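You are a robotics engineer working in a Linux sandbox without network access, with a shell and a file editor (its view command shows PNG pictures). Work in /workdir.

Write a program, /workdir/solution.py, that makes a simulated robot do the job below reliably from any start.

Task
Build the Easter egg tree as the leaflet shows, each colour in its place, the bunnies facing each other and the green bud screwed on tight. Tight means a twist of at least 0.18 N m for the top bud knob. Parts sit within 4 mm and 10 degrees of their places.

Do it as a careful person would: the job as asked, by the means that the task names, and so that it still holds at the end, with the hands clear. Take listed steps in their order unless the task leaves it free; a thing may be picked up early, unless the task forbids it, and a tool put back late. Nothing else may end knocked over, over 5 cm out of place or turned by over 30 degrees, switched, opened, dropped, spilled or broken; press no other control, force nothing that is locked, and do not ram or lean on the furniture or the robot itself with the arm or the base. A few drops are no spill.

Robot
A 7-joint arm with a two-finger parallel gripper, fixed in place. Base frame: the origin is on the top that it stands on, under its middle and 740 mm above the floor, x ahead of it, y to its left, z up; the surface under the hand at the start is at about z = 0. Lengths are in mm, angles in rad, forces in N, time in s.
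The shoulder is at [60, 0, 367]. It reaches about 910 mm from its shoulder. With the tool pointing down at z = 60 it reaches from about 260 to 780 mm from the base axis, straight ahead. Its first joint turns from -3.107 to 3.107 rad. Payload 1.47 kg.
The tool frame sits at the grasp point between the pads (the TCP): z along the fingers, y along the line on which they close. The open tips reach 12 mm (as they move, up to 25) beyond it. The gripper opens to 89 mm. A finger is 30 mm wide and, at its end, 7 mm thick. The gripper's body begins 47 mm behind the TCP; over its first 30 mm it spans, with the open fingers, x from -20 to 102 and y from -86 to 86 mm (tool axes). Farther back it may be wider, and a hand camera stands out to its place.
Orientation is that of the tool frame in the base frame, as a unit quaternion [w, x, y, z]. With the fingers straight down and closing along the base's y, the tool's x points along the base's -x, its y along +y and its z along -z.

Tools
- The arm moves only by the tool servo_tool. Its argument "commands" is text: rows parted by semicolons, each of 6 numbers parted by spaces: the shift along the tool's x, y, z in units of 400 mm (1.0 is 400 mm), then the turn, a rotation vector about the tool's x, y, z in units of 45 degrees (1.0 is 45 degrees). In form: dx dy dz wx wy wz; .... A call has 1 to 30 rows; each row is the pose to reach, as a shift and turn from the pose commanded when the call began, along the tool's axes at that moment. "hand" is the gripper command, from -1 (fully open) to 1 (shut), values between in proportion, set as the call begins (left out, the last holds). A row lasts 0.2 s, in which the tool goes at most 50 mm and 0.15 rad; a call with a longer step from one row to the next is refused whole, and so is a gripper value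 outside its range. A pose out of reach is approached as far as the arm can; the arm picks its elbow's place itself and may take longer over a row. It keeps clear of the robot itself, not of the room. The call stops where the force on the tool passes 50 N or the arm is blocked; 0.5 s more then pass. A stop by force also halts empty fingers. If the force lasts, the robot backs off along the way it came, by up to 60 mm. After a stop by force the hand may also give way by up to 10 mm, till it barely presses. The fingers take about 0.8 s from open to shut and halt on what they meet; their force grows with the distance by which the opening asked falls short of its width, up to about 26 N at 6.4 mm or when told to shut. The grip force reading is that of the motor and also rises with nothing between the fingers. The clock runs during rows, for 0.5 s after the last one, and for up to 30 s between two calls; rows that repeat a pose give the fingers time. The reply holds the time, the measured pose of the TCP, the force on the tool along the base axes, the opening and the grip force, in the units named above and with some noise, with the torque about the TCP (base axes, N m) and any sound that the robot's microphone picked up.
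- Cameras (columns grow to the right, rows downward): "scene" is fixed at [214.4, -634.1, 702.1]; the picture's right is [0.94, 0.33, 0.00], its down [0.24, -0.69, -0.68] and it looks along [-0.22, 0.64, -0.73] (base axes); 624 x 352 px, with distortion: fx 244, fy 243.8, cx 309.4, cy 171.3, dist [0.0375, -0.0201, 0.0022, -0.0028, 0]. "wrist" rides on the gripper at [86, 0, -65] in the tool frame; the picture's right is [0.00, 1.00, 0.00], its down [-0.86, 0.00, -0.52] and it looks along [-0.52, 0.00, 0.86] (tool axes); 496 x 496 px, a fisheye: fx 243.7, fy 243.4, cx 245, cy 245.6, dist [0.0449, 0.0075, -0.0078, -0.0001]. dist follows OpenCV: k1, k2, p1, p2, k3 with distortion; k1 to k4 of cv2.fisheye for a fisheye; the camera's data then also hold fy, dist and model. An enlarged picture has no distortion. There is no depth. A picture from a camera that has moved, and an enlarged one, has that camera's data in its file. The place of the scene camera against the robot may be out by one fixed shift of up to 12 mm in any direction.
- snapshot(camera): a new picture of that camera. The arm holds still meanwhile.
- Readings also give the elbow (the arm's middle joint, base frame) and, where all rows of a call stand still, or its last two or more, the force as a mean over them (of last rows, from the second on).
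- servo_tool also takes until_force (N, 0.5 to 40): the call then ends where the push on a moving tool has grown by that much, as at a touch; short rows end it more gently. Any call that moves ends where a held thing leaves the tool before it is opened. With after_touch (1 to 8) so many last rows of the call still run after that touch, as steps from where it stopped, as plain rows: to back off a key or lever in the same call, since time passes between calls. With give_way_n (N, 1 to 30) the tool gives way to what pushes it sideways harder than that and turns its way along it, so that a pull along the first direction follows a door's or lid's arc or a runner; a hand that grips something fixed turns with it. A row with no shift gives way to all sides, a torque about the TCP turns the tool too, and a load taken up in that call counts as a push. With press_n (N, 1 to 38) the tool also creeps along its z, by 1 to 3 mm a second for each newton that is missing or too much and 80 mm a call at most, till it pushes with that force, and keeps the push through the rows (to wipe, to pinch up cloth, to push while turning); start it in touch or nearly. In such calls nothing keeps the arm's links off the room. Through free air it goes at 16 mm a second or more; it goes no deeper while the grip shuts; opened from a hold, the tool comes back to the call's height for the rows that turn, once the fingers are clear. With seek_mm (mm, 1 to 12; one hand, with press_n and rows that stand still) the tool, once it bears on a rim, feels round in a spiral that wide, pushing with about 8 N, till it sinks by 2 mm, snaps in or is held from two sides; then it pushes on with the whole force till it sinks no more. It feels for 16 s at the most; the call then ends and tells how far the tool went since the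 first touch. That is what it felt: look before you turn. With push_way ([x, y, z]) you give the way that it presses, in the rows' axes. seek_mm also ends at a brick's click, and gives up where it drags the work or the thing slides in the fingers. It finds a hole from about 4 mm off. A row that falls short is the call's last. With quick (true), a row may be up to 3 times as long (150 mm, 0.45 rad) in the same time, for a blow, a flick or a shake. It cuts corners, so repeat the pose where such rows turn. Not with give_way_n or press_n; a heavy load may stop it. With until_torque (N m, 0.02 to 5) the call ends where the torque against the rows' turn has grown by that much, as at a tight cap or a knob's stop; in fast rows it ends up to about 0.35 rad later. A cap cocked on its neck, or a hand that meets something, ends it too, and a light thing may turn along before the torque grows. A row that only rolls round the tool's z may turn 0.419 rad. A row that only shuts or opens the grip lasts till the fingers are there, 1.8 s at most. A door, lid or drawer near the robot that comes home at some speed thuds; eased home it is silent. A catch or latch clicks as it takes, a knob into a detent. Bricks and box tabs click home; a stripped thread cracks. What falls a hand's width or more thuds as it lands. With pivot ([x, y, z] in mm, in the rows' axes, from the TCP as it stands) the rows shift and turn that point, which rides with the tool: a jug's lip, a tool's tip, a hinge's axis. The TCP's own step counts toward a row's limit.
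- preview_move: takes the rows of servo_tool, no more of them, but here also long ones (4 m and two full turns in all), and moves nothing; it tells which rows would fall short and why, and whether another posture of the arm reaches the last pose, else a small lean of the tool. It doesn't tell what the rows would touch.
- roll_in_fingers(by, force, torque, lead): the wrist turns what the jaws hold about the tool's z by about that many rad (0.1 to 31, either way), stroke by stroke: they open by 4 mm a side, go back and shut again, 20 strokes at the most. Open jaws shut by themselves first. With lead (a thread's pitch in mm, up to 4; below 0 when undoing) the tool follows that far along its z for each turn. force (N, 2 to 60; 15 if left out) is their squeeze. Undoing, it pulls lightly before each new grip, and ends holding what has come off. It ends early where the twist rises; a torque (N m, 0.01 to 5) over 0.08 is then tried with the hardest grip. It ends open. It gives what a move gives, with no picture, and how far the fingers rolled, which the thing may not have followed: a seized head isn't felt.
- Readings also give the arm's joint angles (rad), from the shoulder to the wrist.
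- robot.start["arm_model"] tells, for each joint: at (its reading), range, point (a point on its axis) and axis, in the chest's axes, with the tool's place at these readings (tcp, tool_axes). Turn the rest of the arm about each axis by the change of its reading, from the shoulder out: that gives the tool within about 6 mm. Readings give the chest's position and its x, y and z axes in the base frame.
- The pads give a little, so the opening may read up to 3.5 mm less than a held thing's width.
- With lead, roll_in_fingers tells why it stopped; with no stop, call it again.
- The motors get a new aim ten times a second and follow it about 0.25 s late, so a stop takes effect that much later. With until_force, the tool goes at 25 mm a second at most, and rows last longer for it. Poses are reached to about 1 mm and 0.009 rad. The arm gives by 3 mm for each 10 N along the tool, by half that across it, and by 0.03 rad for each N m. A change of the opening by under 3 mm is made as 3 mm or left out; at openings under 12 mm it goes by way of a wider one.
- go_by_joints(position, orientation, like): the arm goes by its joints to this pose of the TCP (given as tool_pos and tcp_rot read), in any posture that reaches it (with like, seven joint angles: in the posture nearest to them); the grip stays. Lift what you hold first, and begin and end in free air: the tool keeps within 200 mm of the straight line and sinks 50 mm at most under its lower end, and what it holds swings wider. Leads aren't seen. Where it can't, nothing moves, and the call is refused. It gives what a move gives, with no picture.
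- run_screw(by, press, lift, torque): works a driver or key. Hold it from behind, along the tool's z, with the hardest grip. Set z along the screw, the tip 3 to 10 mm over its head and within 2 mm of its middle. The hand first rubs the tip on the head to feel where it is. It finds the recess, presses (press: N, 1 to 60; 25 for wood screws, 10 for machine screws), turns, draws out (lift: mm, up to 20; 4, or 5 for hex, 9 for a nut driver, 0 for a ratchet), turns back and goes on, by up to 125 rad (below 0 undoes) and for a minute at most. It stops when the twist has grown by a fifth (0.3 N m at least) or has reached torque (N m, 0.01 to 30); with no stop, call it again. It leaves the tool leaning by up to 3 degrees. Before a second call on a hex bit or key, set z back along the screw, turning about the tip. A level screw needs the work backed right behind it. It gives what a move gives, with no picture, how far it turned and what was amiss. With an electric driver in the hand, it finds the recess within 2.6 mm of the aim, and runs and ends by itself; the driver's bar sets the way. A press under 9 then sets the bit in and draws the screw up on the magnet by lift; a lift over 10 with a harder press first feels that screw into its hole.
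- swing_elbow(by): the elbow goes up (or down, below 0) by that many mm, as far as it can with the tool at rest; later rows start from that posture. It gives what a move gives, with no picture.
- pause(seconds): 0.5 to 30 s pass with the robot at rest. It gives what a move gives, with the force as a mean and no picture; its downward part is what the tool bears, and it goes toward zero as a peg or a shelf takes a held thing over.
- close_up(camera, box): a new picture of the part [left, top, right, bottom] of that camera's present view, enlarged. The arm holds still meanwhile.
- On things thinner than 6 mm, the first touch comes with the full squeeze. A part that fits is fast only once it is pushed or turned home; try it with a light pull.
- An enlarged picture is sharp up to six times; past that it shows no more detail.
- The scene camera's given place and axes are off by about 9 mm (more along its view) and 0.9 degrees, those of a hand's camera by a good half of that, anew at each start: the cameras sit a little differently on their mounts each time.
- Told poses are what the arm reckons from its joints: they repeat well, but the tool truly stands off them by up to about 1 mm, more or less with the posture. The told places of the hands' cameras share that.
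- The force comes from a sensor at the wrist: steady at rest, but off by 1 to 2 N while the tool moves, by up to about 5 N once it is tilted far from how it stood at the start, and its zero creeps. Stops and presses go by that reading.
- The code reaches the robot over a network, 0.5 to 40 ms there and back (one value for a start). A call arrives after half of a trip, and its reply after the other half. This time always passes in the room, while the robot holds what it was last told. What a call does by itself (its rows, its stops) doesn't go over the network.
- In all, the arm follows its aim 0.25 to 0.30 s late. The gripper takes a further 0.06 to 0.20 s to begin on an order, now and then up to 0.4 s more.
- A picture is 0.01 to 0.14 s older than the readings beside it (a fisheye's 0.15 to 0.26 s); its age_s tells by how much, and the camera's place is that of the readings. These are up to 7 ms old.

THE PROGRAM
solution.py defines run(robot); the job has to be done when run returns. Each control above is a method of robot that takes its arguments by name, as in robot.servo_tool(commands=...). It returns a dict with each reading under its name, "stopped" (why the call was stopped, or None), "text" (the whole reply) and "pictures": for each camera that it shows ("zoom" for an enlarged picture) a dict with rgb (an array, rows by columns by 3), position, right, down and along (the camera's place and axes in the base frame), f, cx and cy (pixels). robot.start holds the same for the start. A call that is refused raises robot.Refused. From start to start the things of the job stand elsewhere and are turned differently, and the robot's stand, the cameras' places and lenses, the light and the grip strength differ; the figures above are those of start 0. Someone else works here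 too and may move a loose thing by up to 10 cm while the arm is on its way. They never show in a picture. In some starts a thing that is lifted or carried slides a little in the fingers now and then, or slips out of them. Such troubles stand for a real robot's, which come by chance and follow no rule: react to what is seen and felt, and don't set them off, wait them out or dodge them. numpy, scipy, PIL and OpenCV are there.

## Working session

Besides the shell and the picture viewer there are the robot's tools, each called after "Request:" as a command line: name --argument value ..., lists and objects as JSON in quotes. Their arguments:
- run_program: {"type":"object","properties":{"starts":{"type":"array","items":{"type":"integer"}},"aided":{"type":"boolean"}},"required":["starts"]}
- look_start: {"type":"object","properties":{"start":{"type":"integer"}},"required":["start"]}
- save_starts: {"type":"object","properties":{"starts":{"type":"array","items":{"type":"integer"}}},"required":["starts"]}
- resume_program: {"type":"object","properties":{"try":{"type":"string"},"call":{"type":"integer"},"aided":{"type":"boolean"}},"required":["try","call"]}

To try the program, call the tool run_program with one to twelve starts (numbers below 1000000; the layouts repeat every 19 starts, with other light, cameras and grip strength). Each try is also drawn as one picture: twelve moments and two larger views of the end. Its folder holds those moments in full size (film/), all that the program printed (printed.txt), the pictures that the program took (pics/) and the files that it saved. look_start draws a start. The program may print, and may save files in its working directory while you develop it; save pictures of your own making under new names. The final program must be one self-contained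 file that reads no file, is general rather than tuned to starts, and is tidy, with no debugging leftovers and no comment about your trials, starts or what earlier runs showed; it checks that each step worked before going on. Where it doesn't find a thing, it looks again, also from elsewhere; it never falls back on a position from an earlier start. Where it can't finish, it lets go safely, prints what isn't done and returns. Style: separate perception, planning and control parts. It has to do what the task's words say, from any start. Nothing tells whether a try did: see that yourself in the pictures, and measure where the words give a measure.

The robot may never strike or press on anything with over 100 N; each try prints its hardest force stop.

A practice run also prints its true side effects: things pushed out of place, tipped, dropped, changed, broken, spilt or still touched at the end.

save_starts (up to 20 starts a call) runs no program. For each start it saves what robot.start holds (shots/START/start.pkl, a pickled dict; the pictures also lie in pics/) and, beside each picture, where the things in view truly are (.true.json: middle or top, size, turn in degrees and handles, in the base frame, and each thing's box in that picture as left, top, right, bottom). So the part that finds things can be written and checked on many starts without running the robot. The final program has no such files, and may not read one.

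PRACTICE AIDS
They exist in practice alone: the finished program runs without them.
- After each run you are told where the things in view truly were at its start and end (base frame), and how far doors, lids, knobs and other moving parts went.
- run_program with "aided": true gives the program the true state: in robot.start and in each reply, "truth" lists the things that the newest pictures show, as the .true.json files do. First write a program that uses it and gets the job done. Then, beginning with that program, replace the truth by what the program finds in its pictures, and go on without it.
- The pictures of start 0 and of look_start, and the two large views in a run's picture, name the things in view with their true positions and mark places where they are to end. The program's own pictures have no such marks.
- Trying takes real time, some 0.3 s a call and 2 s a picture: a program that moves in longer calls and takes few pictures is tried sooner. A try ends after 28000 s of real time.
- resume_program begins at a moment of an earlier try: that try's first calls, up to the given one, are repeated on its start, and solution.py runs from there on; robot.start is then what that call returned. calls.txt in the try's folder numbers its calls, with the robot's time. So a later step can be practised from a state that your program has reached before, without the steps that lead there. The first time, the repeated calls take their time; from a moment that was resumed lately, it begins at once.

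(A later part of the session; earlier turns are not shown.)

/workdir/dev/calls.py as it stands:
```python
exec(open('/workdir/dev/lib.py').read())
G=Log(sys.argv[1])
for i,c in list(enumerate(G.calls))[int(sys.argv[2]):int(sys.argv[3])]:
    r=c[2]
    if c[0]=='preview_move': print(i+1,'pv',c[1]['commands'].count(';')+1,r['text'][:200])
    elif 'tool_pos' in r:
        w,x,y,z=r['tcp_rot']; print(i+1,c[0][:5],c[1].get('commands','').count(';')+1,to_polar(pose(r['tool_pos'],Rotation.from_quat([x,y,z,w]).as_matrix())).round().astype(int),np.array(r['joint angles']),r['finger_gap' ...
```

Request:
run_program --starts '[99,100,101,102,103,104]'

```text
start 99: the program ran to its end; ended at 1498 s after 969 calls; force stops 0; side effects: none; picture: runs/054_start99/film.png
truly, at the start (base frame, mm): tree stand middle [214.0, -162.0, 97.0], turned -135.0 degrees; short trunk sleeve middle [601.0, 132.0, 11.0], turned -36.0 degrees; long branch middle [390.0, -33.0, 12.0], turned 125.0 degrees; painted egg middle [11.0, -438.0, 21.0], turned 70.0 degrees; painted egg middle [332.0, -464.0, 21.0], turned -55.0 degrees; painted egg middle [358.0, -222.0, 21.0], turned 33.0 degrees; painted egg middle [207.0, -408.0, 21.0], turned -72.0 degrees; long trunk sleeve middle [554.0, -63.0, 25.0], turned 156.0 degrees; medium branch middle [446.0, 47.0, 12.0], turned -42.0 degrees; painted egg middle [-116.0, -329.0, 21.0], turned 11.0 degrees; painted egg middle [60.0, -151.0, 21.0], turned -13.0 degrees; long trunk sleeve middle [428.0, -193.0, 25.0], turned -56.0 degrees; short branch middle [497.0, 156.0, 12.0], turned 19.0 degrees; painted egg middle [262.0, -362.0, 21.0], turned 129.0 degrees; painted egg middle [145.0, -523.0, 21.0], turned 0.0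 degrees; wooden bunny middle [122.0, -323.0, 38.0], turned -151.0 degrees
truly, at the end (base frame, mm): tree stand middle [214.0, -162.0, 97.0], turned -135.0 degrees; short trunk sleeve middle [228.0, -176.0, 34.0], turned -140.0 degrees; long branch middle [228.0, -176.0, 56.0], turned 45.0 degrees; painted egg middle [270.0, -134.0, 78.0], turned -170.0 degrees; painted egg middle [186.0, -219.0, 78.0], turned -100.0 degrees; painted egg middle [152.0, -253.0, 78.0], turned -101.0 degrees; painted egg middle [304.0, -100.0, 78.0], turned 33.0 degrees; long trunk sleeve middle [229.0, -176.0, 82.0], turned -38.0 degrees; medium branch middle [228.0, -176.0, 118.0], turned -45.0 degrees; painted egg middle [277.0, -226.0, 140.0], turned 101.0 degrees; painted egg middle [179.0, -126.0, 140.0], turned 15.0 degrees; long trunk sleeve middle [228.0, -176.0, 144.0], turned -156.0 degrees; short branch middle [228.0, -177.0, 180.0], turned -136.0 degrees; painted egg middle [268.0, -138.0, 201.0], turned -126.0 degrees; painted egg middle [188.0, -215.0, 201.0], turned -60.0 degrees; wooden bunny middle [254.0, -75.0, 53.0], turned -134.0 degrees
The tree is built and the bud is tight.
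969 calls 269 pics 963s (robot 711s)

start 100: the program ran to its end; ended at 1742 s after 1163 calls; force stops 0; side effects: none; picture: runs/054_start100/film.png
truly, at the start (base frame, mm): tree stand middle [281.0, 113.0, 97.0], turned -96.0 degrees; short trunk sleeve middle [45.0, 449.0, 11.0], turned -121.0 degrees; long branch middle [429.0, 286.0, 12.0], turned 93.0 degrees; painted egg middle [446.0, -30.0, 21.0], turned 77.0 degrees; painted egg middle [379.0, -213.0, 21.0], turned -159.0 degrees; painted egg middle [181.0, -208.0, 21.0], turned -162.0 degrees; painted egg middle [571.0, -15.0, 21.0], turned -22.0 degrees; long trunk sleeve middle [37.0, 232.0, 25.0], turned -177.0 degrees; medium branch middle [299.0, 400.0, 12.0], turned -4.0 degrees; painted egg middle [354.0, -296.0, 21.0], turned -69.0 degrees; painted egg middle [336.0, -131.0, 21.0], turned 88.0 degrees; long trunk sleeve middle [417.0, 480.0, 25.0], turned -29.0 degrees; short branch middle [258.0, 329.0, 12.0], turned -13.0 degrees; painted egg middle [227.0, -77.0, 21.0], turned 129.0 degrees; painted egg middle [514.0, -217.0, 21.0], turned -19.0 degrees; wooden bunny middle [383.0, -5.0, 38.0], turned -102.0 degrees
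truly, at the end (base frame, mm): tree stand middle [282.0, 111.0, 97.0], turned -96.0 degrees; short trunk sleeve middle [302.0, 109.0, 34.0], turned -157.0 degrees; long branch middle [301.0, 109.0, 56.0], turned 84.0 degrees; painted egg middle [308.0, 169.0, 78.0], turned 161.0 degrees; painted egg middle [295.0, 50.0, 78.0], turned 147.0 degrees; painted egg middle [289.0, 2.0, 78.0], turned 136.0 degrees; painted egg middle [314.0, 216.0, 78.0], turned 121.0 degrees; long trunk sleeve middle [302.0, 109.0, 144.0], turned 176.0 degrees; medium branch middle [301.0, 109.0, 118.0], turned -7.0 degrees; painted egg middle [232.0, 117.0, 140.0], turned -113.0 degrees; painted egg middle [370.0, 101.0, 139.0], turned 83.0 degrees; long trunk sleeve middle [301.0, 109.0, 82.0], turned -65.0 degrees; short branch middle [302.0, 109.0, 180.0], turned 83.0 degrees; painted egg middle [294.0, 54.0, 201.0], turned 77.0 degrees; painted egg middle [309.0, 165.0, 201.0], turned 67.0 degrees; wooden bunny middle [257.0, 205.0, 53.0], turned -96.0 degrees
Setback: the white bunny found no way in.
Setback: the medium branch has slipped out of the hand.
The tree is built and the bud is tight.
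1163 calls 333 pics 1162s (robot 858s)

start 101: the program ran to its end; ended at 1447 s after 951 calls; force stops 0; side effects: none; picture: runs/054_start101/film.png
truly, at the start (base frame, mm): tree stand middle [288.0, 30.0, 97.0], turned -102.0 degrees; short trunk sleeve middle [384.0, 520.0, 11.0], turned 168.0 degrees; long branch middle [279.0, 218.0, 12.0], turned -2.0 degrees; painted egg middle [347.0, -218.0, 21.0], turned -162.0 degrees; painted egg middle [507.0, -322.0, 21.0], turned -30.0 degrees; painted egg middle [162.0, -117.0, 21.0], turned -98.0 degrees; painted egg middle [543.0, -12.0, 21.0], turned -115.0 degrees; long trunk sleeve middle [397.0, 308.0, 25.0], turned -28.0 degrees; medium branch middle [216.0, 286.0, 12.0], turned -175.0 degrees; painted egg middle [280.0, -376.0, 21.0], turned 92.0 degrees; painted egg middle [200.0, -384.0, 21.0], turned 68.0 degrees; long trunk sleeve middle [337.0, 369.0, 25.0], turned -81.0 degrees; short branch middle [199.0, 400.0, 12.0], turned 12.0 degrees; painted egg middle [67.0, -177.0, 21.0], turned -68.0 degrees; painted egg middle [196.0, -526.0, 21.0], turned 34.0 degrees; wooden bunny middle [407.0, -203.0, 38.0], turned -109.0 degrees
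truly, at the end (base frame, mm): tree stand middle [288.0, 30.0, 97.0], turned -102.0 degrees; short trunk sleeve middle [308.0, 26.0, 34.0], turned -69.0 degrees; long branch middle [308.0, 26.0, 56.0], turned 77.0 degrees; painted egg middle [321.0, 84.0, 78.0], turned -39.0 degrees; painted egg middle [294.0, -32.0, 78.0], turned -101.0 degrees; painted egg middle [285.0, -79.0, 78.0], turned -171.0 degrees; painted egg middle [331.0, 131.0, 78.0], turned 53.0 degrees; long trunk sleeve middle [308.0, 26.0, 144.0], turned -101.0 degrees; medium branch middle [307.0, 26.0, 118.0], turned 167.0 degrees; painted egg middle [240.0, 42.0, 139.0], turned 153.0 degrees; painted egg middle [375.0, 11.0, 139.0], turned 128.0 degrees; long trunk sleeve middle [308.0, 26.0, 82.0], turned -138.0 degrees; short branch middle [308.0, 26.0, 180.0], turned 77.0 degrees; painted egg middle [321.0, 80.0, 201.0], turned 99.0 degrees; painted egg middle [295.0, -28.0, 201.0], turned -115.0 degrees; wooden bunny middle [274.0, 126.0, 53.0], turned -102.0 degrees
The tree is built and the bud is tight.
951 calls 264 pics 927s (robot 682s)

start 102: the program ran to its end; ended at 1494 s after 985 calls; force stops 0; side effects: none; picture: runs/054_start102/film.png
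truly, at the start (base frame, mm): tree stand middle [343.0, 124.0, 97.0], turned -87.0 degrees; short trunk sleeve middle [288.0, 563.0, 11.0], turned -84.0 degrees; long branch middle [310.0, 338.0, 12.0], turned 175.0 degrees; painted egg middle [-16.0, -177.0, 21.0], turned 0.0 degrees; painted egg middle [316.0, -268.0, 21.0], turned 131.0 degrees; painted egg middle [323.0, -83.0, 21.0], turned 64.0 degrees; painted egg middle [375.0, -349.0, 21.0], turned -152.0 degrees; long trunk sleeve middle [52.0, 421.0, 25.0], turned -140.0 degrees; medium branch middle [217.0, 424.0, 12.0], turned -161.0 degrees; painted egg middle [392.0, -281.0, 21.0], turned -148.0 degrees; painted egg middle [487.0, -55.0, 21.0], turned 149.0 degrees; long trunk sleeve middle [440.0, 454.0, 25.0], turned -153.0 degrees; short branch middle [173.0, 593.0, 12.0], turned 2.0 degrees; painted egg middle [153.0, 52.0, 21.0], turned 74.0 degrees; painted egg middle [201.0, -185.0, 21.0], turned -22.0 degrees; wooden bunny middle [382.0, -54.0, 38.0], turned -101.0 degrees
truly, at the end (base frame, mm): tree stand middle [343.0, 124.0, 97.0], turned -87.0 degrees; short trunk sleeve middle [364.0, 125.0, 34.0], turned -81.0 degrees; long branch middle [363.0, 125.0, 56.0], turned -87.0 degrees; painted egg middle [366.0, 66.0, 78.0], turned 17.0 degrees; painted egg middle [361.0, 185.0, 78.0], turned -93.0 degrees; painted egg middle [368.0, 17.0, 78.0], turned 20.0 degrees; painted egg middle [358.0, 233.0, 78.0], turned -31.0 degrees; long trunk sleeve middle [363.0, 126.0, 144.0], turned 93.0 degrees; medium branch middle [363.0, 125.0, 118.0], turned -178.0 degrees; painted egg middle [293.0, 123.0, 139.0], turned -117.0 degrees; painted egg middle [433.0, 128.0, 139.0], turned 167.0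 degrees; long trunk sleeve middle [363.0, 124.0, 82.0], turned -179.0 degrees; short branch middle [364.0, 125.0, 180.0], turned 92.0 degrees; painted egg middle [365.0, 68.0, 201.0], turned 2.0 degrees; painted egg middle [363.0, 181.0, 201.0], turned 144.0 degrees; wooden bunny middle [305.0, 213.0, 53.0], turned -87.0 degrees
The tree is built and the bud is tight.
985 calls 269 pics 971s (robot 705s)

start 103: the program ran to its end; ended at 1672 s after 1122 calls; force stops 0; side effects: none; picture: runs/054_start103/film.png
truly, at the start (base frame, mm): tree stand middle [257.0, 323.0, 97.0], turned -90.0 degrees; short trunk sleeve middle [131.0, 621.0, 11.0], turned 82.0 degrees; long branch middle [247.0, 549.0, 12.0], turned -2.0 degrees; painted egg middle [338.0, -39.0, 21.0], turned -2.0 degrees; painted egg middle [349.0, -181.0, 21.0], turned 81.0 degrees; painted egg middle [283.0, -31.0, 21.0], turned 151.0 degrees; painted egg middle [299.0, 48.0, 21.0], turned 27.0 degrees; long trunk sleeve middle [352.0, 628.0, 25.0], turned -77.0 degrees; medium branch middle [142.0, 767.0, 12.0], turned -89.0 degrees; painted egg middle [191.0, 126.0, 21.0], turned -137.0 degrees; painted egg middle [399.0, 256.0, 21.0], turned -59.0 degrees; long trunk sleeve middle [448.0, 584.0, 25.0], turned -17.0 degrees; short branch middle [380.0, 377.0, 12.0], turned -90.0 degrees; painted egg middle [457.0, 44.0, 21.0], turned -152.0 degrees; painted egg middle [222.0, -70.0, 21.0], turned 38.0 degrees; wooden bunny middle [405.0, 82.0, 38.0], turned -86.0 degrees
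truly, at the end (base frame, mm): tree stand middle [258.0, 323.0, 97.0], turned -90.0 degrees; short trunk sleeve middle [277.0, 322.0, 34.0], turned -168.0 degrees; long branch middle [277.0, 323.0, 56.0], turned 89.0 degrees; painted egg middle [277.0, 264.0, 78.0], turned -61.0 degrees; painted egg middle [278.0, 383.0, 78.0], turned -166.0 degrees; painted egg middle [276.0, 215.0, 78.0], turned 87.0 degrees; painted egg middle [278.0, 431.0, 78.0], turned 104.0 degrees; long trunk sleeve middle [278.0, 323.0, 144.0], turned -138.0 degrees; medium branch middle [277.0, 323.0, 118.0], turned 179.0 degrees; painted egg middle [348.0, 322.0, 139.0], turned -123.0 degrees; painted egg middle [208.0, 324.0, 140.0], turned 121.0 degrees; long trunk sleeve middle [277.0, 323.0, 82.0], turned 163.0 degrees; short branch middle [278.0, 323.0, 180.0], turned -92.0 degrees; painted egg middle [279.0, 379.0, 201.0], turned -78.0 degrees; painted egg middle [276.0, 268.0, 201.0], turned 7.0 degrees; wooden bunny middle [224.0, 414.0, 53.0], turned -90.0 degrees
Setback: the medium branch has moved.
Setback: the bud has slipped out of the hand.
The tree is built and the bud is tight.
1118 calls 299 pics 1040s (robot 754s)

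start 104: the program ran to its end; ended at 1368 s after 1114 calls; force stops 0; side effects: none; picture: runs/054_start104/film.png
truly, at the start (base frame, mm): tree stand middle [278.0, 195.0, 97.0], turned -123.0 degrees; short trunk sleeve middle [41.0, 406.0, 11.0], turned -108.0 degrees; long branch middle [408.0, 503.0, 12.0], turned 91.0 degrees; painted egg middle [361.0, -100.0, 21.0], turned 77.0 degrees; painted egg middle [140.0, -261.0, 21.0], turned 96.0 degrees; painted egg middle [424.0, -118.0, 21.0], turned 109.0 degrees; painted egg middle [176.0, -170.0, 21.0], turned 64.0 degrees; long trunk sleeve middle [81.0, 499.0, 25.0], turned 128.0 degrees; medium branch middle [265.0, 525.0, 12.0], turned 6.0 degrees; painted egg middle [201.0, -17.0, 21.0], turned -26.0 degrees; painted egg middle [419.0, -220.0, 21.0], turned -99.0 degrees; long trunk sleeve middle [160.0, 391.0, 25.0], turned -84.0 degrees; short branch middle [221.0, 653.0, 12.0], turned 112.0 degrees; painted egg middle [252.0, -143.0, 21.0], turned 66.0 degrees; painted egg middle [416.0, -24.0, 21.0], turned -94.0 degrees; wooden bunny middle [294.0, -45.0, 38.0], turned -108.0 degrees
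truly, at the end (base frame, mm): tree stand middle [309.0, 227.0, 97.0], turned -111.0 degrees; short trunk sleeve middle [328.0, 220.0, 34.0], turned -127.0 degrees; long branch middle [370.0, 397.0, 14.0], turned 129.0 degrees; painted egg middle [361.0, -100.0, 21.0], turned 77.0 degrees; painted egg middle [140.0, -261.0, 21.0], turned 96.0 degrees; painted egg middle [424.0, -118.0, 21.0], turned 109.0 degrees; painted egg middle [176.0, -170.0, 21.0], turned 64.0 degrees; long trunk sleeve middle [81.0, 499.0, 25.0], turned 128.0 degrees; medium branch middle [265.0, 525.0, 12.0], turned 6.0 degrees; painted egg middle [201.0, -17.0, 21.0], turned -26.0 degrees; painted egg middle [419.0, -220.0, 21.0], turned -99.0 degrees; long trunk sleeve middle [160.0, 391.0, 25.0], turned -84.0 degrees; short branch middle [221.0, 653.0, 12.0], turned 112.0 degrees; painted egg middle [252.0, -143.0, 21.0], turned 66.0 degrees; painted egg middle [416.0, -24.0, 21.0], turned -94.0 degrees; wooden bunny middle [309.0, 324.0, 53.0], turned -110.0 degrees
Setback: the long branch has slipped out of the hand.
Setback: no long branch can be brought to its place.
Setback: the long branch is not between the fingers.
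Setback: no long branch is to be seen.
Setback: no long branch is to be seen.
Setback: the long branch has moved.
Setback: no long branch is to be seen.
Setback: no long branch is to be seen.
Not done: long branch, pink egg, pink egg, blue egg, blue egg, long sleeve, medium branch, yellow egg, yellow egg, long sleeve, short branch, bud, purple egg, purple egg, tightening the bud
1114 calls 393 pics 979s (robot 520s)
```

```bash
cd /workdir; dev/n 054_start104 | cut -c1-150 | head -70; dev/n 054_start100; dev/n 054_start103
```

```text
== 054_start104
[99] LOOKED mount [ 4.2  5.9  1.8  0.1 -0.3 -0.3] found 19 of 19 ['bud']
[99] MOVE STAND [31.1 31.1] 12.0 !
[306] PUT DOWN short sleeve
[310] plan short sleeve  c12.4 hold (0, 0, 15) [ -1 493  27 106  63] [ 38 347  49  91  63] !
[349] plan long branch  c12.7 hold (40, 0, 7.5) [  53  581   30 -142  -25] [ 42 381  75  27 -25] !
[367] TROUBLE in command the long branch has slipped out of the hand
[421] LOOKED mount [ 4.2  5.9  1.8  0.1 -0.3 -0.3] found 14 of 14 ['bud']
[421] TROUBLE in build no long branch can be brought to its place
[516] LOOKED mount [ 4.2  5.9  1.8  0.1 -0.3 -0.3] found 14 of 14 ['bud']
[533]  #291 locate long branch [-0.2 -0.1 -0.1 -0.  -0.   0.1] s0.64 !
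[536] TROUBLE in take the long branch is not between the fingers
[635] LOOKED mount [ 4.2  5.9  1.8  0.1 -0.3 -0.3] found 13 of 14 ['bud']
[635] TROUBLE in build no long branch is to be seen
[755] LOOKED mount [ 4.2  5.9  1.8  0.1 -0.3 -0.3] found 13 of 14 ['bud']
[755] TROUBLE in build no long branch is to be seen
[874] LOOKED mount [ 4.2  5.9  1.8  0.1 -0.3 -0.3] found 13 of 14 ['bud']
[883]  #552 locate long branch [-2.3 -0.4 -0.5 -0.  -0.   0. ] s0.56 !
[890]  #553 locate long branch [-0.2 -0.1 -0.1 -0.  -0.2  0.1] s0.49 !
[892] TROUBLE in take the long branch has moved
[993] LOOKED mount [ 4.2  5.9  1.8  0.1 -0.3 -0.3] found 13 of 14 ['bud']
[993] TROUBLE in build no long branch is to be seen
[1112] LOOKED mount [ 4.2  5.9  1.8  0.1 -0.3 -0.3] found 13 of 14 ['bud']
[1112] TROUBLE in build no long branch is to be seen
== 054_start100
[97] LOOKED mount [-2.2  3.1 -3.4  0.2  0.  -0.2] found 19 of 19 ['bud']
[235] TROUBLE in insert the white bunny found no way in
[240] SLID white bunny 0.6 mm 7.5 deg s0.75
[245] PUT DOWN white bunny
[299] LOOKED mount [-2.2  3.1 -3.4  0.2  0.  -0.2] found 17 of 17 ['bud']
[375] plan short sleeve  c12.7 hold (0, 0, 15) [ 91 449  27  90  63] [ 22 270  50 121  63] !
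[378] CUT 19 of 20 [ 0.9 -0.3 -0.3  2.8 -1.6  0.1  1.6] !
[380] CUT 6 of 9 [ 3.1 -1.  -2.3  2.2 -2.5 -0.4  0.8] !
[381] ODD ['out of reach, approached as far as the arm can: row 2 (row 2: joint 1, 5 at its end (1 is at the shoulder); short by 14.0 mm and 0.105 rad)']
[445] SLID long branch 2.4 mm 0.1 deg s0.62
[448] SLID long branch 2.4 mm 2.4 deg s0.67
[515] SLID pink egg 3.5 mm 0.2 deg s0.88
[658] TROUBLE in command the medium branch has slipped out of the hand
[713] LOOKED mount [-2.2  3.1 -3.4  0.2  0.  -0.2] found 8 of 8 ['bud']
[752] feel 7 True [321.7 106.4 134.5] [-0.5, 0.4, 0.9] !
[792] feel 7 True [233.5 115.9 147.3] [-1.6, 0.4, 2.1] !
[929] PUT DOWN bud
[975] roll_in_fingers None [301.3 109.  216.7] 20.001 .
[982] roll_in_fingers None [301.2 109.  213.6] 16.93 .
[989] roll_in_fingers the twist at the wrist rose to the torque asked for [301.  109.  216.5] 1.082 .
[993] roll_in_fingers the twist at the wrist rose to the torque asked for [301.7 110.  217.1] 0.017 .
[1012] twist 0.280 grip 28.3
[1013] roll_in_fingers the twist at the wrist rose to the torque asked for [302.8 109.3 217. ] 0.82 .
[1032] twist 0.283 grip 28.2
[1033] roll_in_fingers None [301.9 108.9 216.5] 1.501 .
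[1052] twist 0.330 grip 28.0
[1129] branch short branch [-0.1  0.1 -0.1 -0.   0.1 -2.3] s0.45 !
== 054_start103
[69] TROUBLE in command a move was refused: it found no way there; nothing moved
[69] TROUBLE in command a move was refused: it found no way there; nothing moved
[69] TROUBLE in command a move was refused: it found no way there; nothing moved
[69] TROUBLE in command a move was refused: it found no way there; nothing moved
[104] LOOKED mount [ 2.8 -5.9 -0.8 -0.1 -0.6 -0.4] found 19 of 19 ['bud']
[280] plan short sleeve  c17.3 hold (0, 0, 15) [ 84 615  27 -24  63] [ 55 393  49 110  63] !
[352] feel 7 True [276.7 361.7  75.3] [0.1, 0.9, 1.0] !
[557]  #229 locate medium branch [-0.   0.1 -0.1 -0.  -0.  -0. ] s0.43 !
[559] TROUBLE in take the medium branch has moved
[597] LOOKED mount [ 2.8 -5.9 -0.8 -0.1 -0.6 -0.4] found 8 of 8 ['bud']
[808] CUT 8 of 15 [ 1.2  1.2  0.   1.1  0.6  0.3 -0.8] !
[810] CUT 4 of 9 [ 1.7  1.  -0.5  1.6  0.   0.1  0.7] !
[819] PUT DOWN bud
[832] ODD ['out of reach, approached as far as the arm can: row 5 (row 5: the arm is stretched; short by 13.0 mm and 0.122 rad)']
[857] TROUBLE in command the bud has slipped out of the hand
[897] LOOKED mount [ 2.8 -5.9 -0.8 -0.1 -0.6 -0.4] found 3 of 3 ['bud']
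[924] PUT DOWN bud
[969] roll_in_fingers None [277.4 323.6 219.2] 17.802 .
[974] roll_in_fingers None [277.2 322.9 215.6] 17.802 .
[981] roll_in_fingers the twist at the wrist rose to the torque asked for [277.5 323.3 217. ] 2.129 .
[988] roll_in_fingers the twist at the wrist rose to the torque asked for [278.5 322.9 217.7] 0.279 .
[1007] twist 0.394 grip 28.2
[1046] feel 7 True [279.3 382.8 211.4] [-0.3, 0.1, 0.4] !
```

View /workdir/runs/054_start104/film.png

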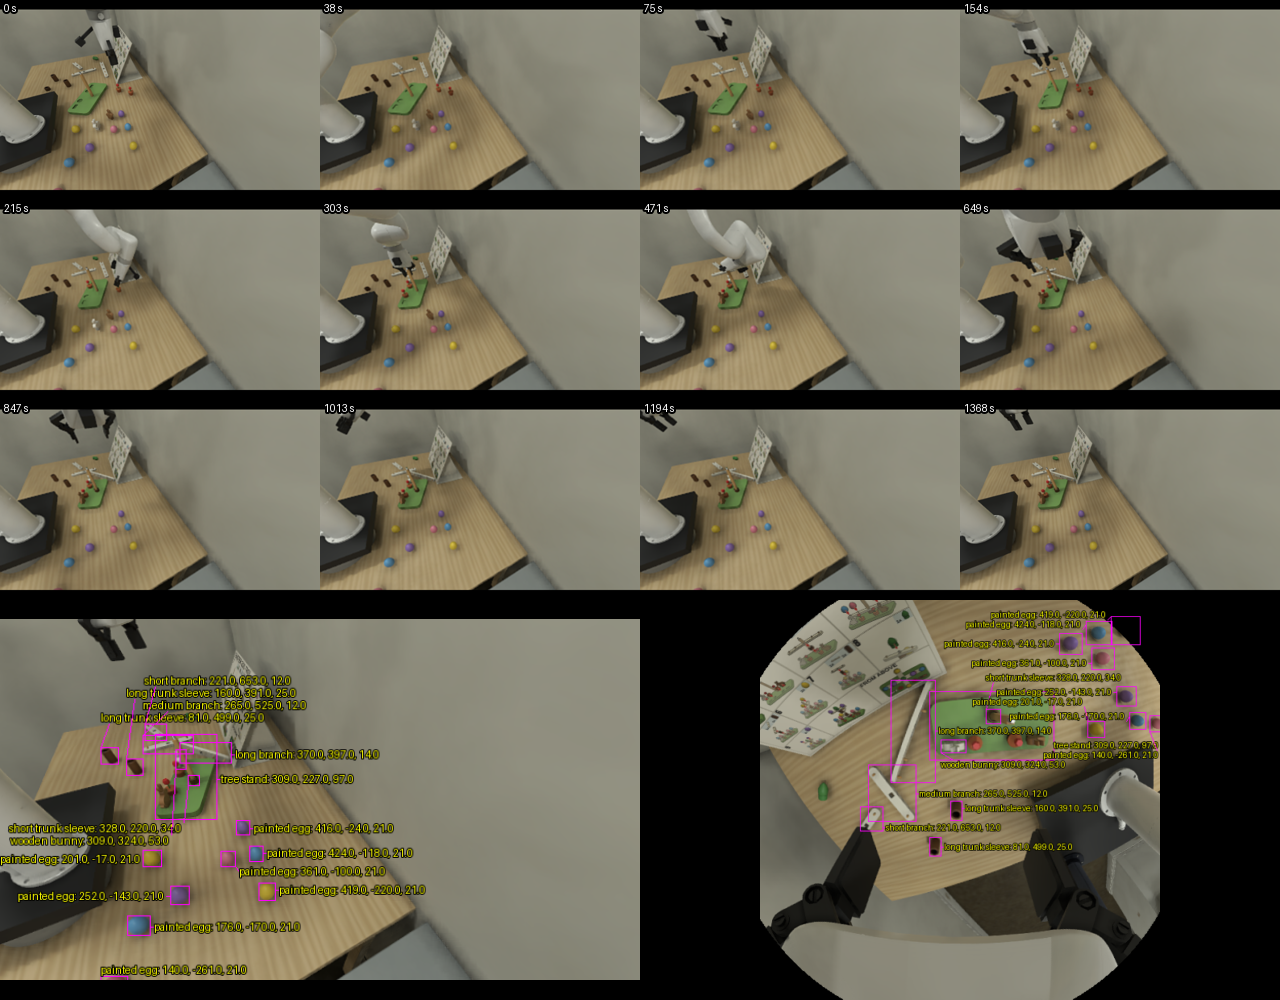

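```bash
cd /workdir; python3 dev/calls.py 054_start104 358 368 | cut -c1-230; echo; python3 dev/calls.py 054_start100 651 659 | cut -c1-230; echo;  python3 dev/calls.py 054_start103 850 858 | cut -c1-230; grep -h "slipped" runs/*/notes.txt | wc -l; grep "slipped" runs/0[345]*/notes.txt | cut -c6-120
```

```text
359 servo 13 [  53  580   28 -142  -25    0] [0.54 0.84 0.39 1.99 0.55 0.05 1.78] 41.3 [-0.1, -0.4, -0.2] 
362 servo 3 [  53  580   28 -142  -25    0] [0.56 0.83 0.38 1.98 0.55 0.07 1.79] 28.2 [-0.3, -0.3, -0.3] 
363 servo 10 [  53  576   68 -142  -25    0] [0.56 0.71 0.36 2.04 0.56 0.13 1.82] 28.2 [-0.2, -0.5, -0.9] 
366 pv 6 every row is in reach
367 servo 22 [ 49 506 160 -82 -25   0] [0.25 0.5  0.5  1.99 0.25 0.84 1.11] 20.5 [-0.3, -0.4, -0.9] stopped in row 12: the held thing left the tool; the commanded pose is now the measured one
368 pv 6 every row is in reach

653 servo 3 [ 55 485  26 -59   0   0] [ 0.64  0.68  0.28  2.12 -0.45  0.39  1.35] 28.1 [0.2, -0.3, 0.3] 
654 servo 10 [ 55 485  65 -59   0   0] [ 0.59  0.58  0.34  2.15 -0.39  0.47  1.31] 28.1 [0.2, -0.2, -0.4] 
657 pv 4 every row is in reach
658 servo 16 [ 46 436 114 -51   0   0] [ 0.36  0.33  0.42  2.37 -0.27  0.48  1.07] 19.9 [0.1, -0.1, -0.1] stopped in row 4: the held thing left the tool; the commanded pose is now the measured one
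659 pv 5 every row is in reach

851 servo 3 [ 79 577  30  93  49   0] [ 1.13  1.09 -0.03  1.38  0.9   1.22 -2.47] 30.4 [0.3, -0.1, 0.5] 
852 servo 10 [ 78 578  67  94  49   0] [ 1.11  1.01 -0.04  1.41  0.88  1.26 -2.44] 30.4 [0.0, -0.1, -0.2] 
854 pv 6 every row is in reach
855 servo 22 [ 79 584  71 -28 -19  -1] [ 1.74  1.1  -0.65  1.25  0.71  1.33  0.09] 30.4 [-0.2, -0.2, 0.3] 
856 swing 1 [ 79 585  71 -28 -19  -1] [ 1.52  1.   -0.29  1.28  0.39  1.22  0.24] 30.4 [0.1, 0.2, 0.2] 
857 servo 9 [ 79 586  72 -64 -39  -1] [ 1.28  1.13 -0.19  1.1   0.68  1.46  0.63] 20.4 [-0.3, -0.2, 1.4] stopped in row 6: the held thing left the tool; the commanded pose is now the measured one
858 pv 5 every row is in reach
7
037_start7/notes.txt:[208] TROUBLE in command the white bunny has slipped out of the hand
046_start9/notes.txt:[206] TROUBLE in command the short sleeve has slipped out of the hand
046_start9/notes.txt:[208] dropfail brown bunny Trouble('the short sleeve has slipped out of the hand')
052_start1/notes.txt:[213] TROUBLE in command the white bunny has slipped out of the hand
054_start100/notes.txt:[658] TROUBLE in command the medium branch has slipped out of the hand
054_start103/notes.txt:[857] TROUBLE in command the bud has slipped out of the hand
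054_start104/notes.txt:[367] TROUBLE in command the long branch has slipped out of the hand
```

Request:
run_program --starts '[105,106,107,108,109,110,111]'

```text
start 105: the program ran to its end; ended at 1426 s after 1211 calls; force stops 0; side effects: none; picture: runs/055_start105/film.png
truly, at the start (base frame, mm): tree stand middle [241.0, -106.0, 97.0], turned -89.0 degrees; short trunk sleeve middle [126.0, 325.0, 11.0], turned -20.0 degrees; long branch middle [314.0, 80.0, 12.0], turned 171.0 degrees; painted egg middle [561.0, -301.0, 21.0], turned -107.0 degrees; painted egg middle [602.0, -204.0, 21.0], turned -43.0 degrees; painted egg middle [420.0, -527.0, 21.0], turned 59.0 degrees; painted egg middle [191.0, -575.0, 21.0], turned 17.0 degrees; long trunk sleeve middle [81.0, 393.0, 25.0], turned 131.0 degrees; medium branch middle [347.0, 203.0, 12.0], turned 35.0 degrees; painted egg middle [192.0, -491.0, 21.0], turned -93.0 degrees; painted egg middle [383.0, -113.0, 21.0], turned 148.0 degrees; long trunk sleeve middle [386.0, 398.0, 25.0], turned 162.0 degrees; short branch middle [258.0, 335.0, 12.0], turned -13.0 degrees; painted egg middle [326.0, -356.0, 21.0], turned -156.0 degrees; painted egg middle [82.0, -373.0, 21.0], turned 140.0 degrees; wooden bunny middle [368.0, -279.0, 38.0], turned -72.0 degrees
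truly, at the end (base frame, mm): tree stand middle [272.0, -74.0, 97.0], turned -102.0 degrees; short trunk sleeve middle [292.0, -79.0, 34.0], turned -62.0 degrees; long branch middle [314.0, 80.0, 12.0], turned 171.0 degrees; painted egg middle [561.0, -301.0, 21.0], turned -107.0 degrees; painted egg middle [602.0, -204.0, 21.0], turned -43.0 degrees; painted egg middle [420.0, -527.0, 21.0], turned 59.0 degrees; painted egg middle [191.0, -575.0, 21.0], turned 17.0 degrees; long trunk sleeve middle [81.0, 393.0, 25.0], turned 131.0 degrees; medium branch middle [347.0, 203.0, 12.0], turned 35.0 degrees; painted egg middle [192.0, -491.0, 21.0], turned -93.0 degrees; painted egg middle [383.0, -113.0, 21.0], turned 148.0 degrees; long trunk sleeve middle [386.0, 398.0, 25.0], turned 162.0 degrees; short branch middle [258.0, 335.0, 12.0], turned -13.0 degrees; painted egg middle [326.0, -356.0, 21.0], turned -156.0 degrees; painted egg middle [82.0, -373.0, 21.0], turned 140.0 degrees; wooden bunny middle [256.0, 21.0, 53.0], turned -102.0 degrees
Setback: a move was stopped: stopped in row 11: the force on the tool changed by as much as was asked; the commanded pose now lies on the row's line, as far along as the tool got.
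Setback: a move was stopped: stopped in row 11: the force on the tool changed by as much as was asked; the commanded pose now lies on the row's line, as far along as the tool got.
Setback: a move was stopped: stopped in row 11: the force on the tool changed by as much as was asked; the commanded pose now lies on the row's line, as far along as the tool got.
Setback: a move was stopped: stopped in row 11: the force on the tool changed by as much as was asked; the commanded pose now lies on the row's line, as far along as the tool got.
Setback: a move was stopped: stopped in row 11: the force on the tool changed by as much as was asked; the commanded pose now lies on the row's line, as far along as the tool got.
Setback: a move was stopped: stopped in row 11: the force on the tool changed by as much as was asked; the commanded pose now lies on the row's line, as far along as the tool got.
Setback: a move was stopped: stopped in row 11: the force on the tool changed by as much as was asked; the commanded pose now lies on the row's line, as far along as the tool got.
Setback: a move was stopped: stopped in row 11: the force on the tool changed by as much as was asked; the commanded pose now lies on the row's line, as far along as the tool got.
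Not done: long branch, pink egg, pink egg, blue egg, blue egg, long sleeve, medium branch, yellow egg, yellow egg, long sleeve, short branch, bud, purple egg, purple egg, tightening the bud
1211 calls 470 pics 1029s (robot 556s)

start 106: the program ran to its end; ended at 1614 s after 1073 calls; force stops 0; side effects: none; picture: runs/055_start106/film.png
truly, at the start (base frame, mm): tree stand middle [292.0, 107.0, 97.0], turned -89.0 degrees; short trunk sleeve middle [438.0, 482.0, 11.0], turned -40.0 degrees; long branch middle [216.0, 293.0, 12.0], turned -6.0 degrees; painted egg middle [334.0, -211.0, 21.0], turned -9.0 degrees; painted egg middle [595.0, 21.0, 21.0], turned 67.0 degrees; painted egg middle [402.0, 115.0, 21.0], turned -42.0 degrees; painted egg middle [405.0, -334.0, 21.0], turned 105.0 degrees; long trunk sleeve middle [422.0, 345.0, 25.0], turned 148.0 degrees; medium branch middle [266.0, 643.0, 12.0], turned 179.0 degrees; painted egg middle [221.0, -228.0, 21.0], turned -119.0 degrees; painted egg middle [105.0, -274.0, 21.0], turned 11.0 degrees; long trunk sleeve middle [73.0, 512.0, 25.0], turned -15.0 degrees; short branch middle [240.0, 439.0, 12.0], turned 110.0 degrees; painted egg middle [136.0, -379.0, 21.0], turned -165.0 degrees; painted egg middle [459.0, -232.0, 21.0], turned -103.0 degrees; wooden bunny middle [415.0, -108.0, 38.0], turned -69.0 degrees
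truly, at the end (base frame, mm): tree stand middle [293.0, 107.0, 97.0], turned -89.0 degrees; short trunk sleeve middle [313.0, 108.0, 34.0], turned 111.0 degrees; long branch middle [313.0, 108.0, 56.0], turned -89.0 degrees; painted egg middle [312.0, 167.0, 78.0], turned 97.0 degrees; painted egg middle [314.0, 48.0, 78.0], turned 82.0 degrees; painted egg middle [315.0, 0.0, 78.0], turned -115.0 degrees; painted egg middle [311.0, 215.0, 78.0], turned -119.0 degrees; long trunk sleeve middle [313.0, 108.0, 144.0], turned 89.0 degrees; medium branch middle [313.0, 108.0, 118.0], turned -179.0 degrees; painted egg middle [243.0, 107.0, 139.0], turned -59.0 degrees; painted egg middle [383.0, 109.0, 139.0], turned 103.0 degrees; long trunk sleeve middle [313.0, 108.0, 82.0], turned 91.0 degrees; short branch middle [313.0, 108.0, 180.0], turned 91.0 degrees; painted egg middle [314.0, 52.0, 201.0], turned 136.0 degrees; painted egg middle [312.0, 163.0, 201.0], turned 16.0 degrees; wooden bunny middle [257.0, 196.0, 53.0], turned -89.0 degrees
Setback: the medium branch is stuck on its way home.
The tree is built and the bud is tight.
1072 calls 315 pics 1066s (robot 755s)

start 107: the simulator could not run this start; take another

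start 108: the program ran to its end; ended at 1886 s after 1184 calls; force stops 0; side effects: none; picture: runs/055_start108/film.png
truly, at the start (base frame, mm): tree stand middle [264.0, -55.0, 97.0], turned -95.0 degrees; short trunk sleeve middle [444.0, 157.0, 11.0], turned 78.0 degrees; long branch middle [281.0, 128.0, 12.0], turned 2.0 degrees; painted egg middle [121.0, -239.0, 21.0], turned 156.0 degrees; painted egg middle [490.0, -181.0, 21.0], turned 69.0 degrees; painted egg middle [228.0, -495.0, 21.0], turned 89.0 degrees; painted egg middle [382.0, -552.0, 21.0], turned -41.0 degrees; long trunk sleeve middle [402.0, 298.0, 25.0], turned 42.0 degrees; medium branch middle [320.0, 312.0, 12.0], turned -81.0 degrees; painted egg middle [222.0, -438.0, 21.0], turned 66.0 degrees; painted egg middle [600.0, -267.0, 21.0], turned -23.0 degrees; long trunk sleeve middle [74.0, 238.0, 25.0], turned -154.0 degrees; short branch middle [175.0, 337.0, 12.0], turned -163.0 degrees; painted egg middle [399.0, -229.0, 21.0], turned -160.0 degrees; painted egg middle [130.0, -446.0, 21.0], turned -64.0 degrees; wooden bunny middle [341.0, -274.0, 38.0], turned -116.0 degrees
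truly, at the end (base frame, mm): tree stand middle [265.0, -55.0, 97.0], turned -95.0 degrees; long branch middle [284.0, -57.0, 56.0], turned -95.0 degrees; painted egg middle [279.0, -117.0, 78.0], turned 137.0 degrees; painted egg middle [290.0, 3.0, 78.0], turned 167.0 degrees; painted egg middle [275.0, -165.0, 78.0], turned 68.0 degrees; painted egg middle [294.0, 51.0, 78.0], turned -77.0 degrees; long trunk sleeve middle [285.0, -57.0, 82.0], turned 168.0 degrees; medium branch middle [284.0, -57.0, 118.0], turned 175.0 degrees; painted egg middle [215.0, -51.0, 140.0], turned 107.0 degrees; painted egg middle [354.0, -63.0, 140.0], turned 31.0 degrees; long trunk sleeve middle [284.0, -56.0, 144.0], turned 118.0 degrees; short branch middle [285.0, -57.0, 180.0], turned 84.0 degrees; painted egg middle [279.0, -112.0, 201.0], turned 158.0 degrees; painted egg middle [290.0, -2.0, 201.0], turned 96.0 degrees; wooden bunny middle [239.0, 38.0, 53.0], turned -95.0 degrees; potted wooden tulip middle [234.0, -9.0, 46.0], turned 36.0 degrees
Setback: the long sleeve has slipped out of the hand.
Setback: the bud has slipped out of the hand.
The tree is built and the bud is tight.
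1184 calls 340 pics 1218s (robot 860s)

start 109: the program ran to its end; ended at 1724 s after 1184 calls; force stops 0; side effects: none; picture: runs/055_start109/film.png
truly, at the start (base frame, mm): tree stand middle [222.0, 204.0, 97.0], turned -112.0 degrees; short trunk sleeve middle [359.0, 507.0, 11.0], turned 64.0 degrees; long branch middle [320.0, 412.0, 12.0], turned -2.0 degrees; painted egg middle [362.0, 271.0, 21.0], turned -167.0 degrees; painted egg middle [237.0, -72.0, 21.0], turned 141.0 degrees; painted egg middle [118.0, -192.0, 21.0], turned 81.0 degrees; painted egg middle [389.0, -145.0, 21.0], turned 92.0 degrees; long trunk sleeve middle [363.0, 662.0, 25.0], turned 177.0 degrees; medium branch middle [19.0, 400.0, 12.0], turned -64.0 degrees; painted egg middle [240.0, -134.0, 21.0], turned 102.0 degrees; painted egg middle [549.0, 201.0, 21.0], turned 152.0 degrees; long trunk sleeve middle [421.0, 588.0, 25.0], turned 117.0 degrees; short branch middle [251.0, 651.0, 12.0], turned 52.0 degrees; painted egg middle [190.0, 0.0, 21.0], turned 10.0 degrees; painted egg middle [531.0, 92.0, 21.0], turned -163.0 degrees; wooden bunny middle [349.0, 13.0, 38.0], turned -89.0 degrees
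truly, at the end (base frame, mm): tree stand middle [267.0, 205.0, 97.0], turned -87.0 degrees; short trunk sleeve middle [288.0, 206.0, 34.0], turned -112.0 degrees; long branch middle [287.0, 206.0, 56.0], turned 93.0 degrees; painted egg middle [284.0, 266.0, 78.0], turned -90.0 degrees; painted egg middle [291.0, 146.0, 78.0], turned 124.0 degrees; painted egg middle [293.0, 98.0, 78.0], turned 70.0 degrees; painted egg middle [282.0, 314.0, 78.0], turned -161.0 degrees; long trunk sleeve middle [288.0, 206.0, 82.0], turned 121.0 degrees; medium branch middle [287.0, 206.0, 118.0], turned -177.0 degrees; painted egg middle [357.0, 210.0, 140.0], turned 118.0 degrees; painted egg middle [218.0, 203.0, 140.0], turned 8.0 degrees; long trunk sleeve middle [288.0, 206.0, 144.0], turned 104.0 degrees; short branch middle [288.0, 206.0, 180.0], turned 92.0 degrees; painted egg middle [290.0, 150.0, 201.0], turned -47.0 degrees; painted egg middle [286.0, 262.0, 201.0], turned -70.0 degrees; wooden bunny middle [229.0, 293.0, 53.0], turned -87.0 degrees
Setback: the tulip is not where it was.
Setback: no blue egg is to be seen.
Setback: no blue egg is to be seen.
The tree is built and the bud is tight.
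1182 calls 338 pics 1183s (robot 823s)

start 110: the program ran to its end; ended at 1608 s after 1083 calls; force stops 0; side effects: none; picture: runs/055_start110/film.png
truly, at the start (base frame, mm): tree stand middle [468.0, 38.0, 97.0], turned 12.0 degrees; short trunk sleeve middle [306.0, 432.0, 11.0], turned -5.0 degrees; long branch middle [220.0, 207.0, 12.0], turned 113.0 degrees; painted egg middle [484.0, -215.0, 21.0], turned -49.0 degrees; painted egg middle [250.0, -133.0, 21.0], turned 10.0 degrees; painted egg middle [267.0, 23.0, 21.0], turned 161.0 degrees; painted egg middle [115.0, -261.0, 21.0], turned -12.0 degrees; long trunk sleeve middle [269.0, 607.0, 25.0], turned -6.0 degrees; medium branch middle [162.0, 421.0, 12.0], turned 21.0 degrees; painted egg middle [224.0, -433.0, 21.0], turned 1.0 degrees; painted egg middle [429.0, -354.0, 21.0], turned -101.0 degrees; long trunk sleeve middle [356.0, 390.0, 25.0], turned 1.0 degrees; short branch middle [390.0, 520.0, 12.0], turned 165.0 degrees; painted egg middle [173.0, -155.0, 21.0], turned 49.0 degrees; painted egg middle [168.0, -236.0, 21.0], turned 6.0 degrees; wooden bunny middle [388.0, -103.0, 38.0], turned -75.0 degrees
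truly, at the end (base frame, mm): tree stand middle [468.0, 38.0, 97.0], turned 12.0 degrees; long branch middle [464.0, 57.0, 56.0], turned -168.0 degrees; painted egg middle [406.0, 45.0, 78.0], turned 7.0 degrees; painted egg middle [523.0, 70.0, 78.0], turned 68.0 degrees; painted egg middle [570.0, 80.0, 78.0], turned -131.0 degrees; painted egg middle [359.0, 35.0, 78.0], turned 147.0 degrees; medium branch middle [465.0, 57.0, 118.0], turned -78.0 degrees; painted egg middle [450.0, 126.0, 140.0], turned -2.0 degrees; painted egg middle [479.0, -11.0, 140.0], turned -120.0 degrees; long trunk sleeve middle [465.0, 58.0, 144.0], turned -33.0 degrees; short branch middle [464.0, 58.0, 180.0], turned -168.0 degrees; painted egg middle [519.0, 69.0, 201.0], turned 120.0 degrees; painted egg middle [410.0, 46.0, 201.0], turned -42.0 degrees; wooden bunny middle [387.0, -14.0, 53.0], turned 12.0 degrees; potted wooden tulip middle [433.0, -4.0, 46.0], turned -118.0 degrees; wooden bunny middle [564.0, 24.0, 53.0], turned -168.0 degrees
Setback: the short sleeve has slipped out of the hand.
The tree is built and the bud is tight.
1080 calls 302 pics 1037s (robot 728s)

start 111: the program ran to its end; ended at 1603 s after 987 calls; force stops 0; side effects: none; picture: runs/055_start111/film.png
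truly, at the start (base frame, mm): tree stand middle [250.0, -102.0, 97.0], turned -108.0 degrees; short trunk sleeve middle [207.0, 408.0, 11.0], turned 122.0 degrees; long branch middle [406.0, -62.0, 12.0], turned 77.0 degrees; painted egg middle [621.0, -260.0, 21.0], turned 63.0 degrees; painted egg middle [167.0, -412.0, 21.0], turned 79.0 degrees; painted egg middle [116.0, -150.0, 21.0], turned -82.0 degrees; painted egg middle [99.0, -492.0, 21.0], turned 8.0 degrees; long trunk sleeve middle [401.0, 144.0, 25.0], turned 173.0 degrees; medium branch middle [69.0, 279.0, 12.0], turned -89.0 degrees; painted egg middle [297.0, -570.0, 21.0], turned -113.0 degrees; painted egg middle [471.0, -228.0, 21.0], turned 172.0 degrees; long trunk sleeve middle [157.0, 181.0, 25.0], turned 107.0 degrees; short branch middle [238.0, 110.0, 12.0], turned -165.0 degrees; painted egg middle [354.0, -414.0, 21.0], turned 165.0 degrees; painted egg middle [174.0, -307.0, 21.0], turned 65.0 degrees; wooden bunny middle [308.0, -348.0, 38.0], turned -106.0 degrees
truly, at the end (base frame, mm): tree stand middle [250.0, -102.0, 97.0], turned -108.0 degrees; long branch middle [269.0, -108.0, 56.0], turned -108.0 degrees; painted egg middle [251.0, -165.0, 78.0], turned 120.0 degrees; painted egg middle [288.0, -51.0, 78.0], turned -132.0 degrees; painted egg middle [302.0, -5.0, 78.0], turned 66.0 degrees; painted egg middle [236.0, -211.0, 78.0], turned -12.0 degrees; long trunk sleeve middle [269.0, -108.0, 82.0], turned -40.0 degrees; medium branch middle [269.0, -108.0, 118.0], turned 162.0 degrees; painted egg middle [336.0, -130.0, 140.0], turned -93.0 degrees; painted egg middle [203.0, -86.0, 140.0], turned 168.0 degrees; long trunk sleeve middle [269.0, -108.0, 144.0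], turned 179.0 degrees; short branch middle [269.0, -108.0, 180.0], turned 71.0 degrees; painted egg middle [252.0, -162.0, 201.0], turned 117.0 degrees; painted egg middle [287.0, -56.0, 201.0], turned -164.0 degrees; wooden bunny middle [245.0, -6.0, 53.0], turned -108.0 degrees; potted wooden tulip middle [204.0, -132.0, 46.0], turned 14.0 degrees
The tree is built and the bud is tight.
986 calls 269 pics 1031s (robot 756s)
```

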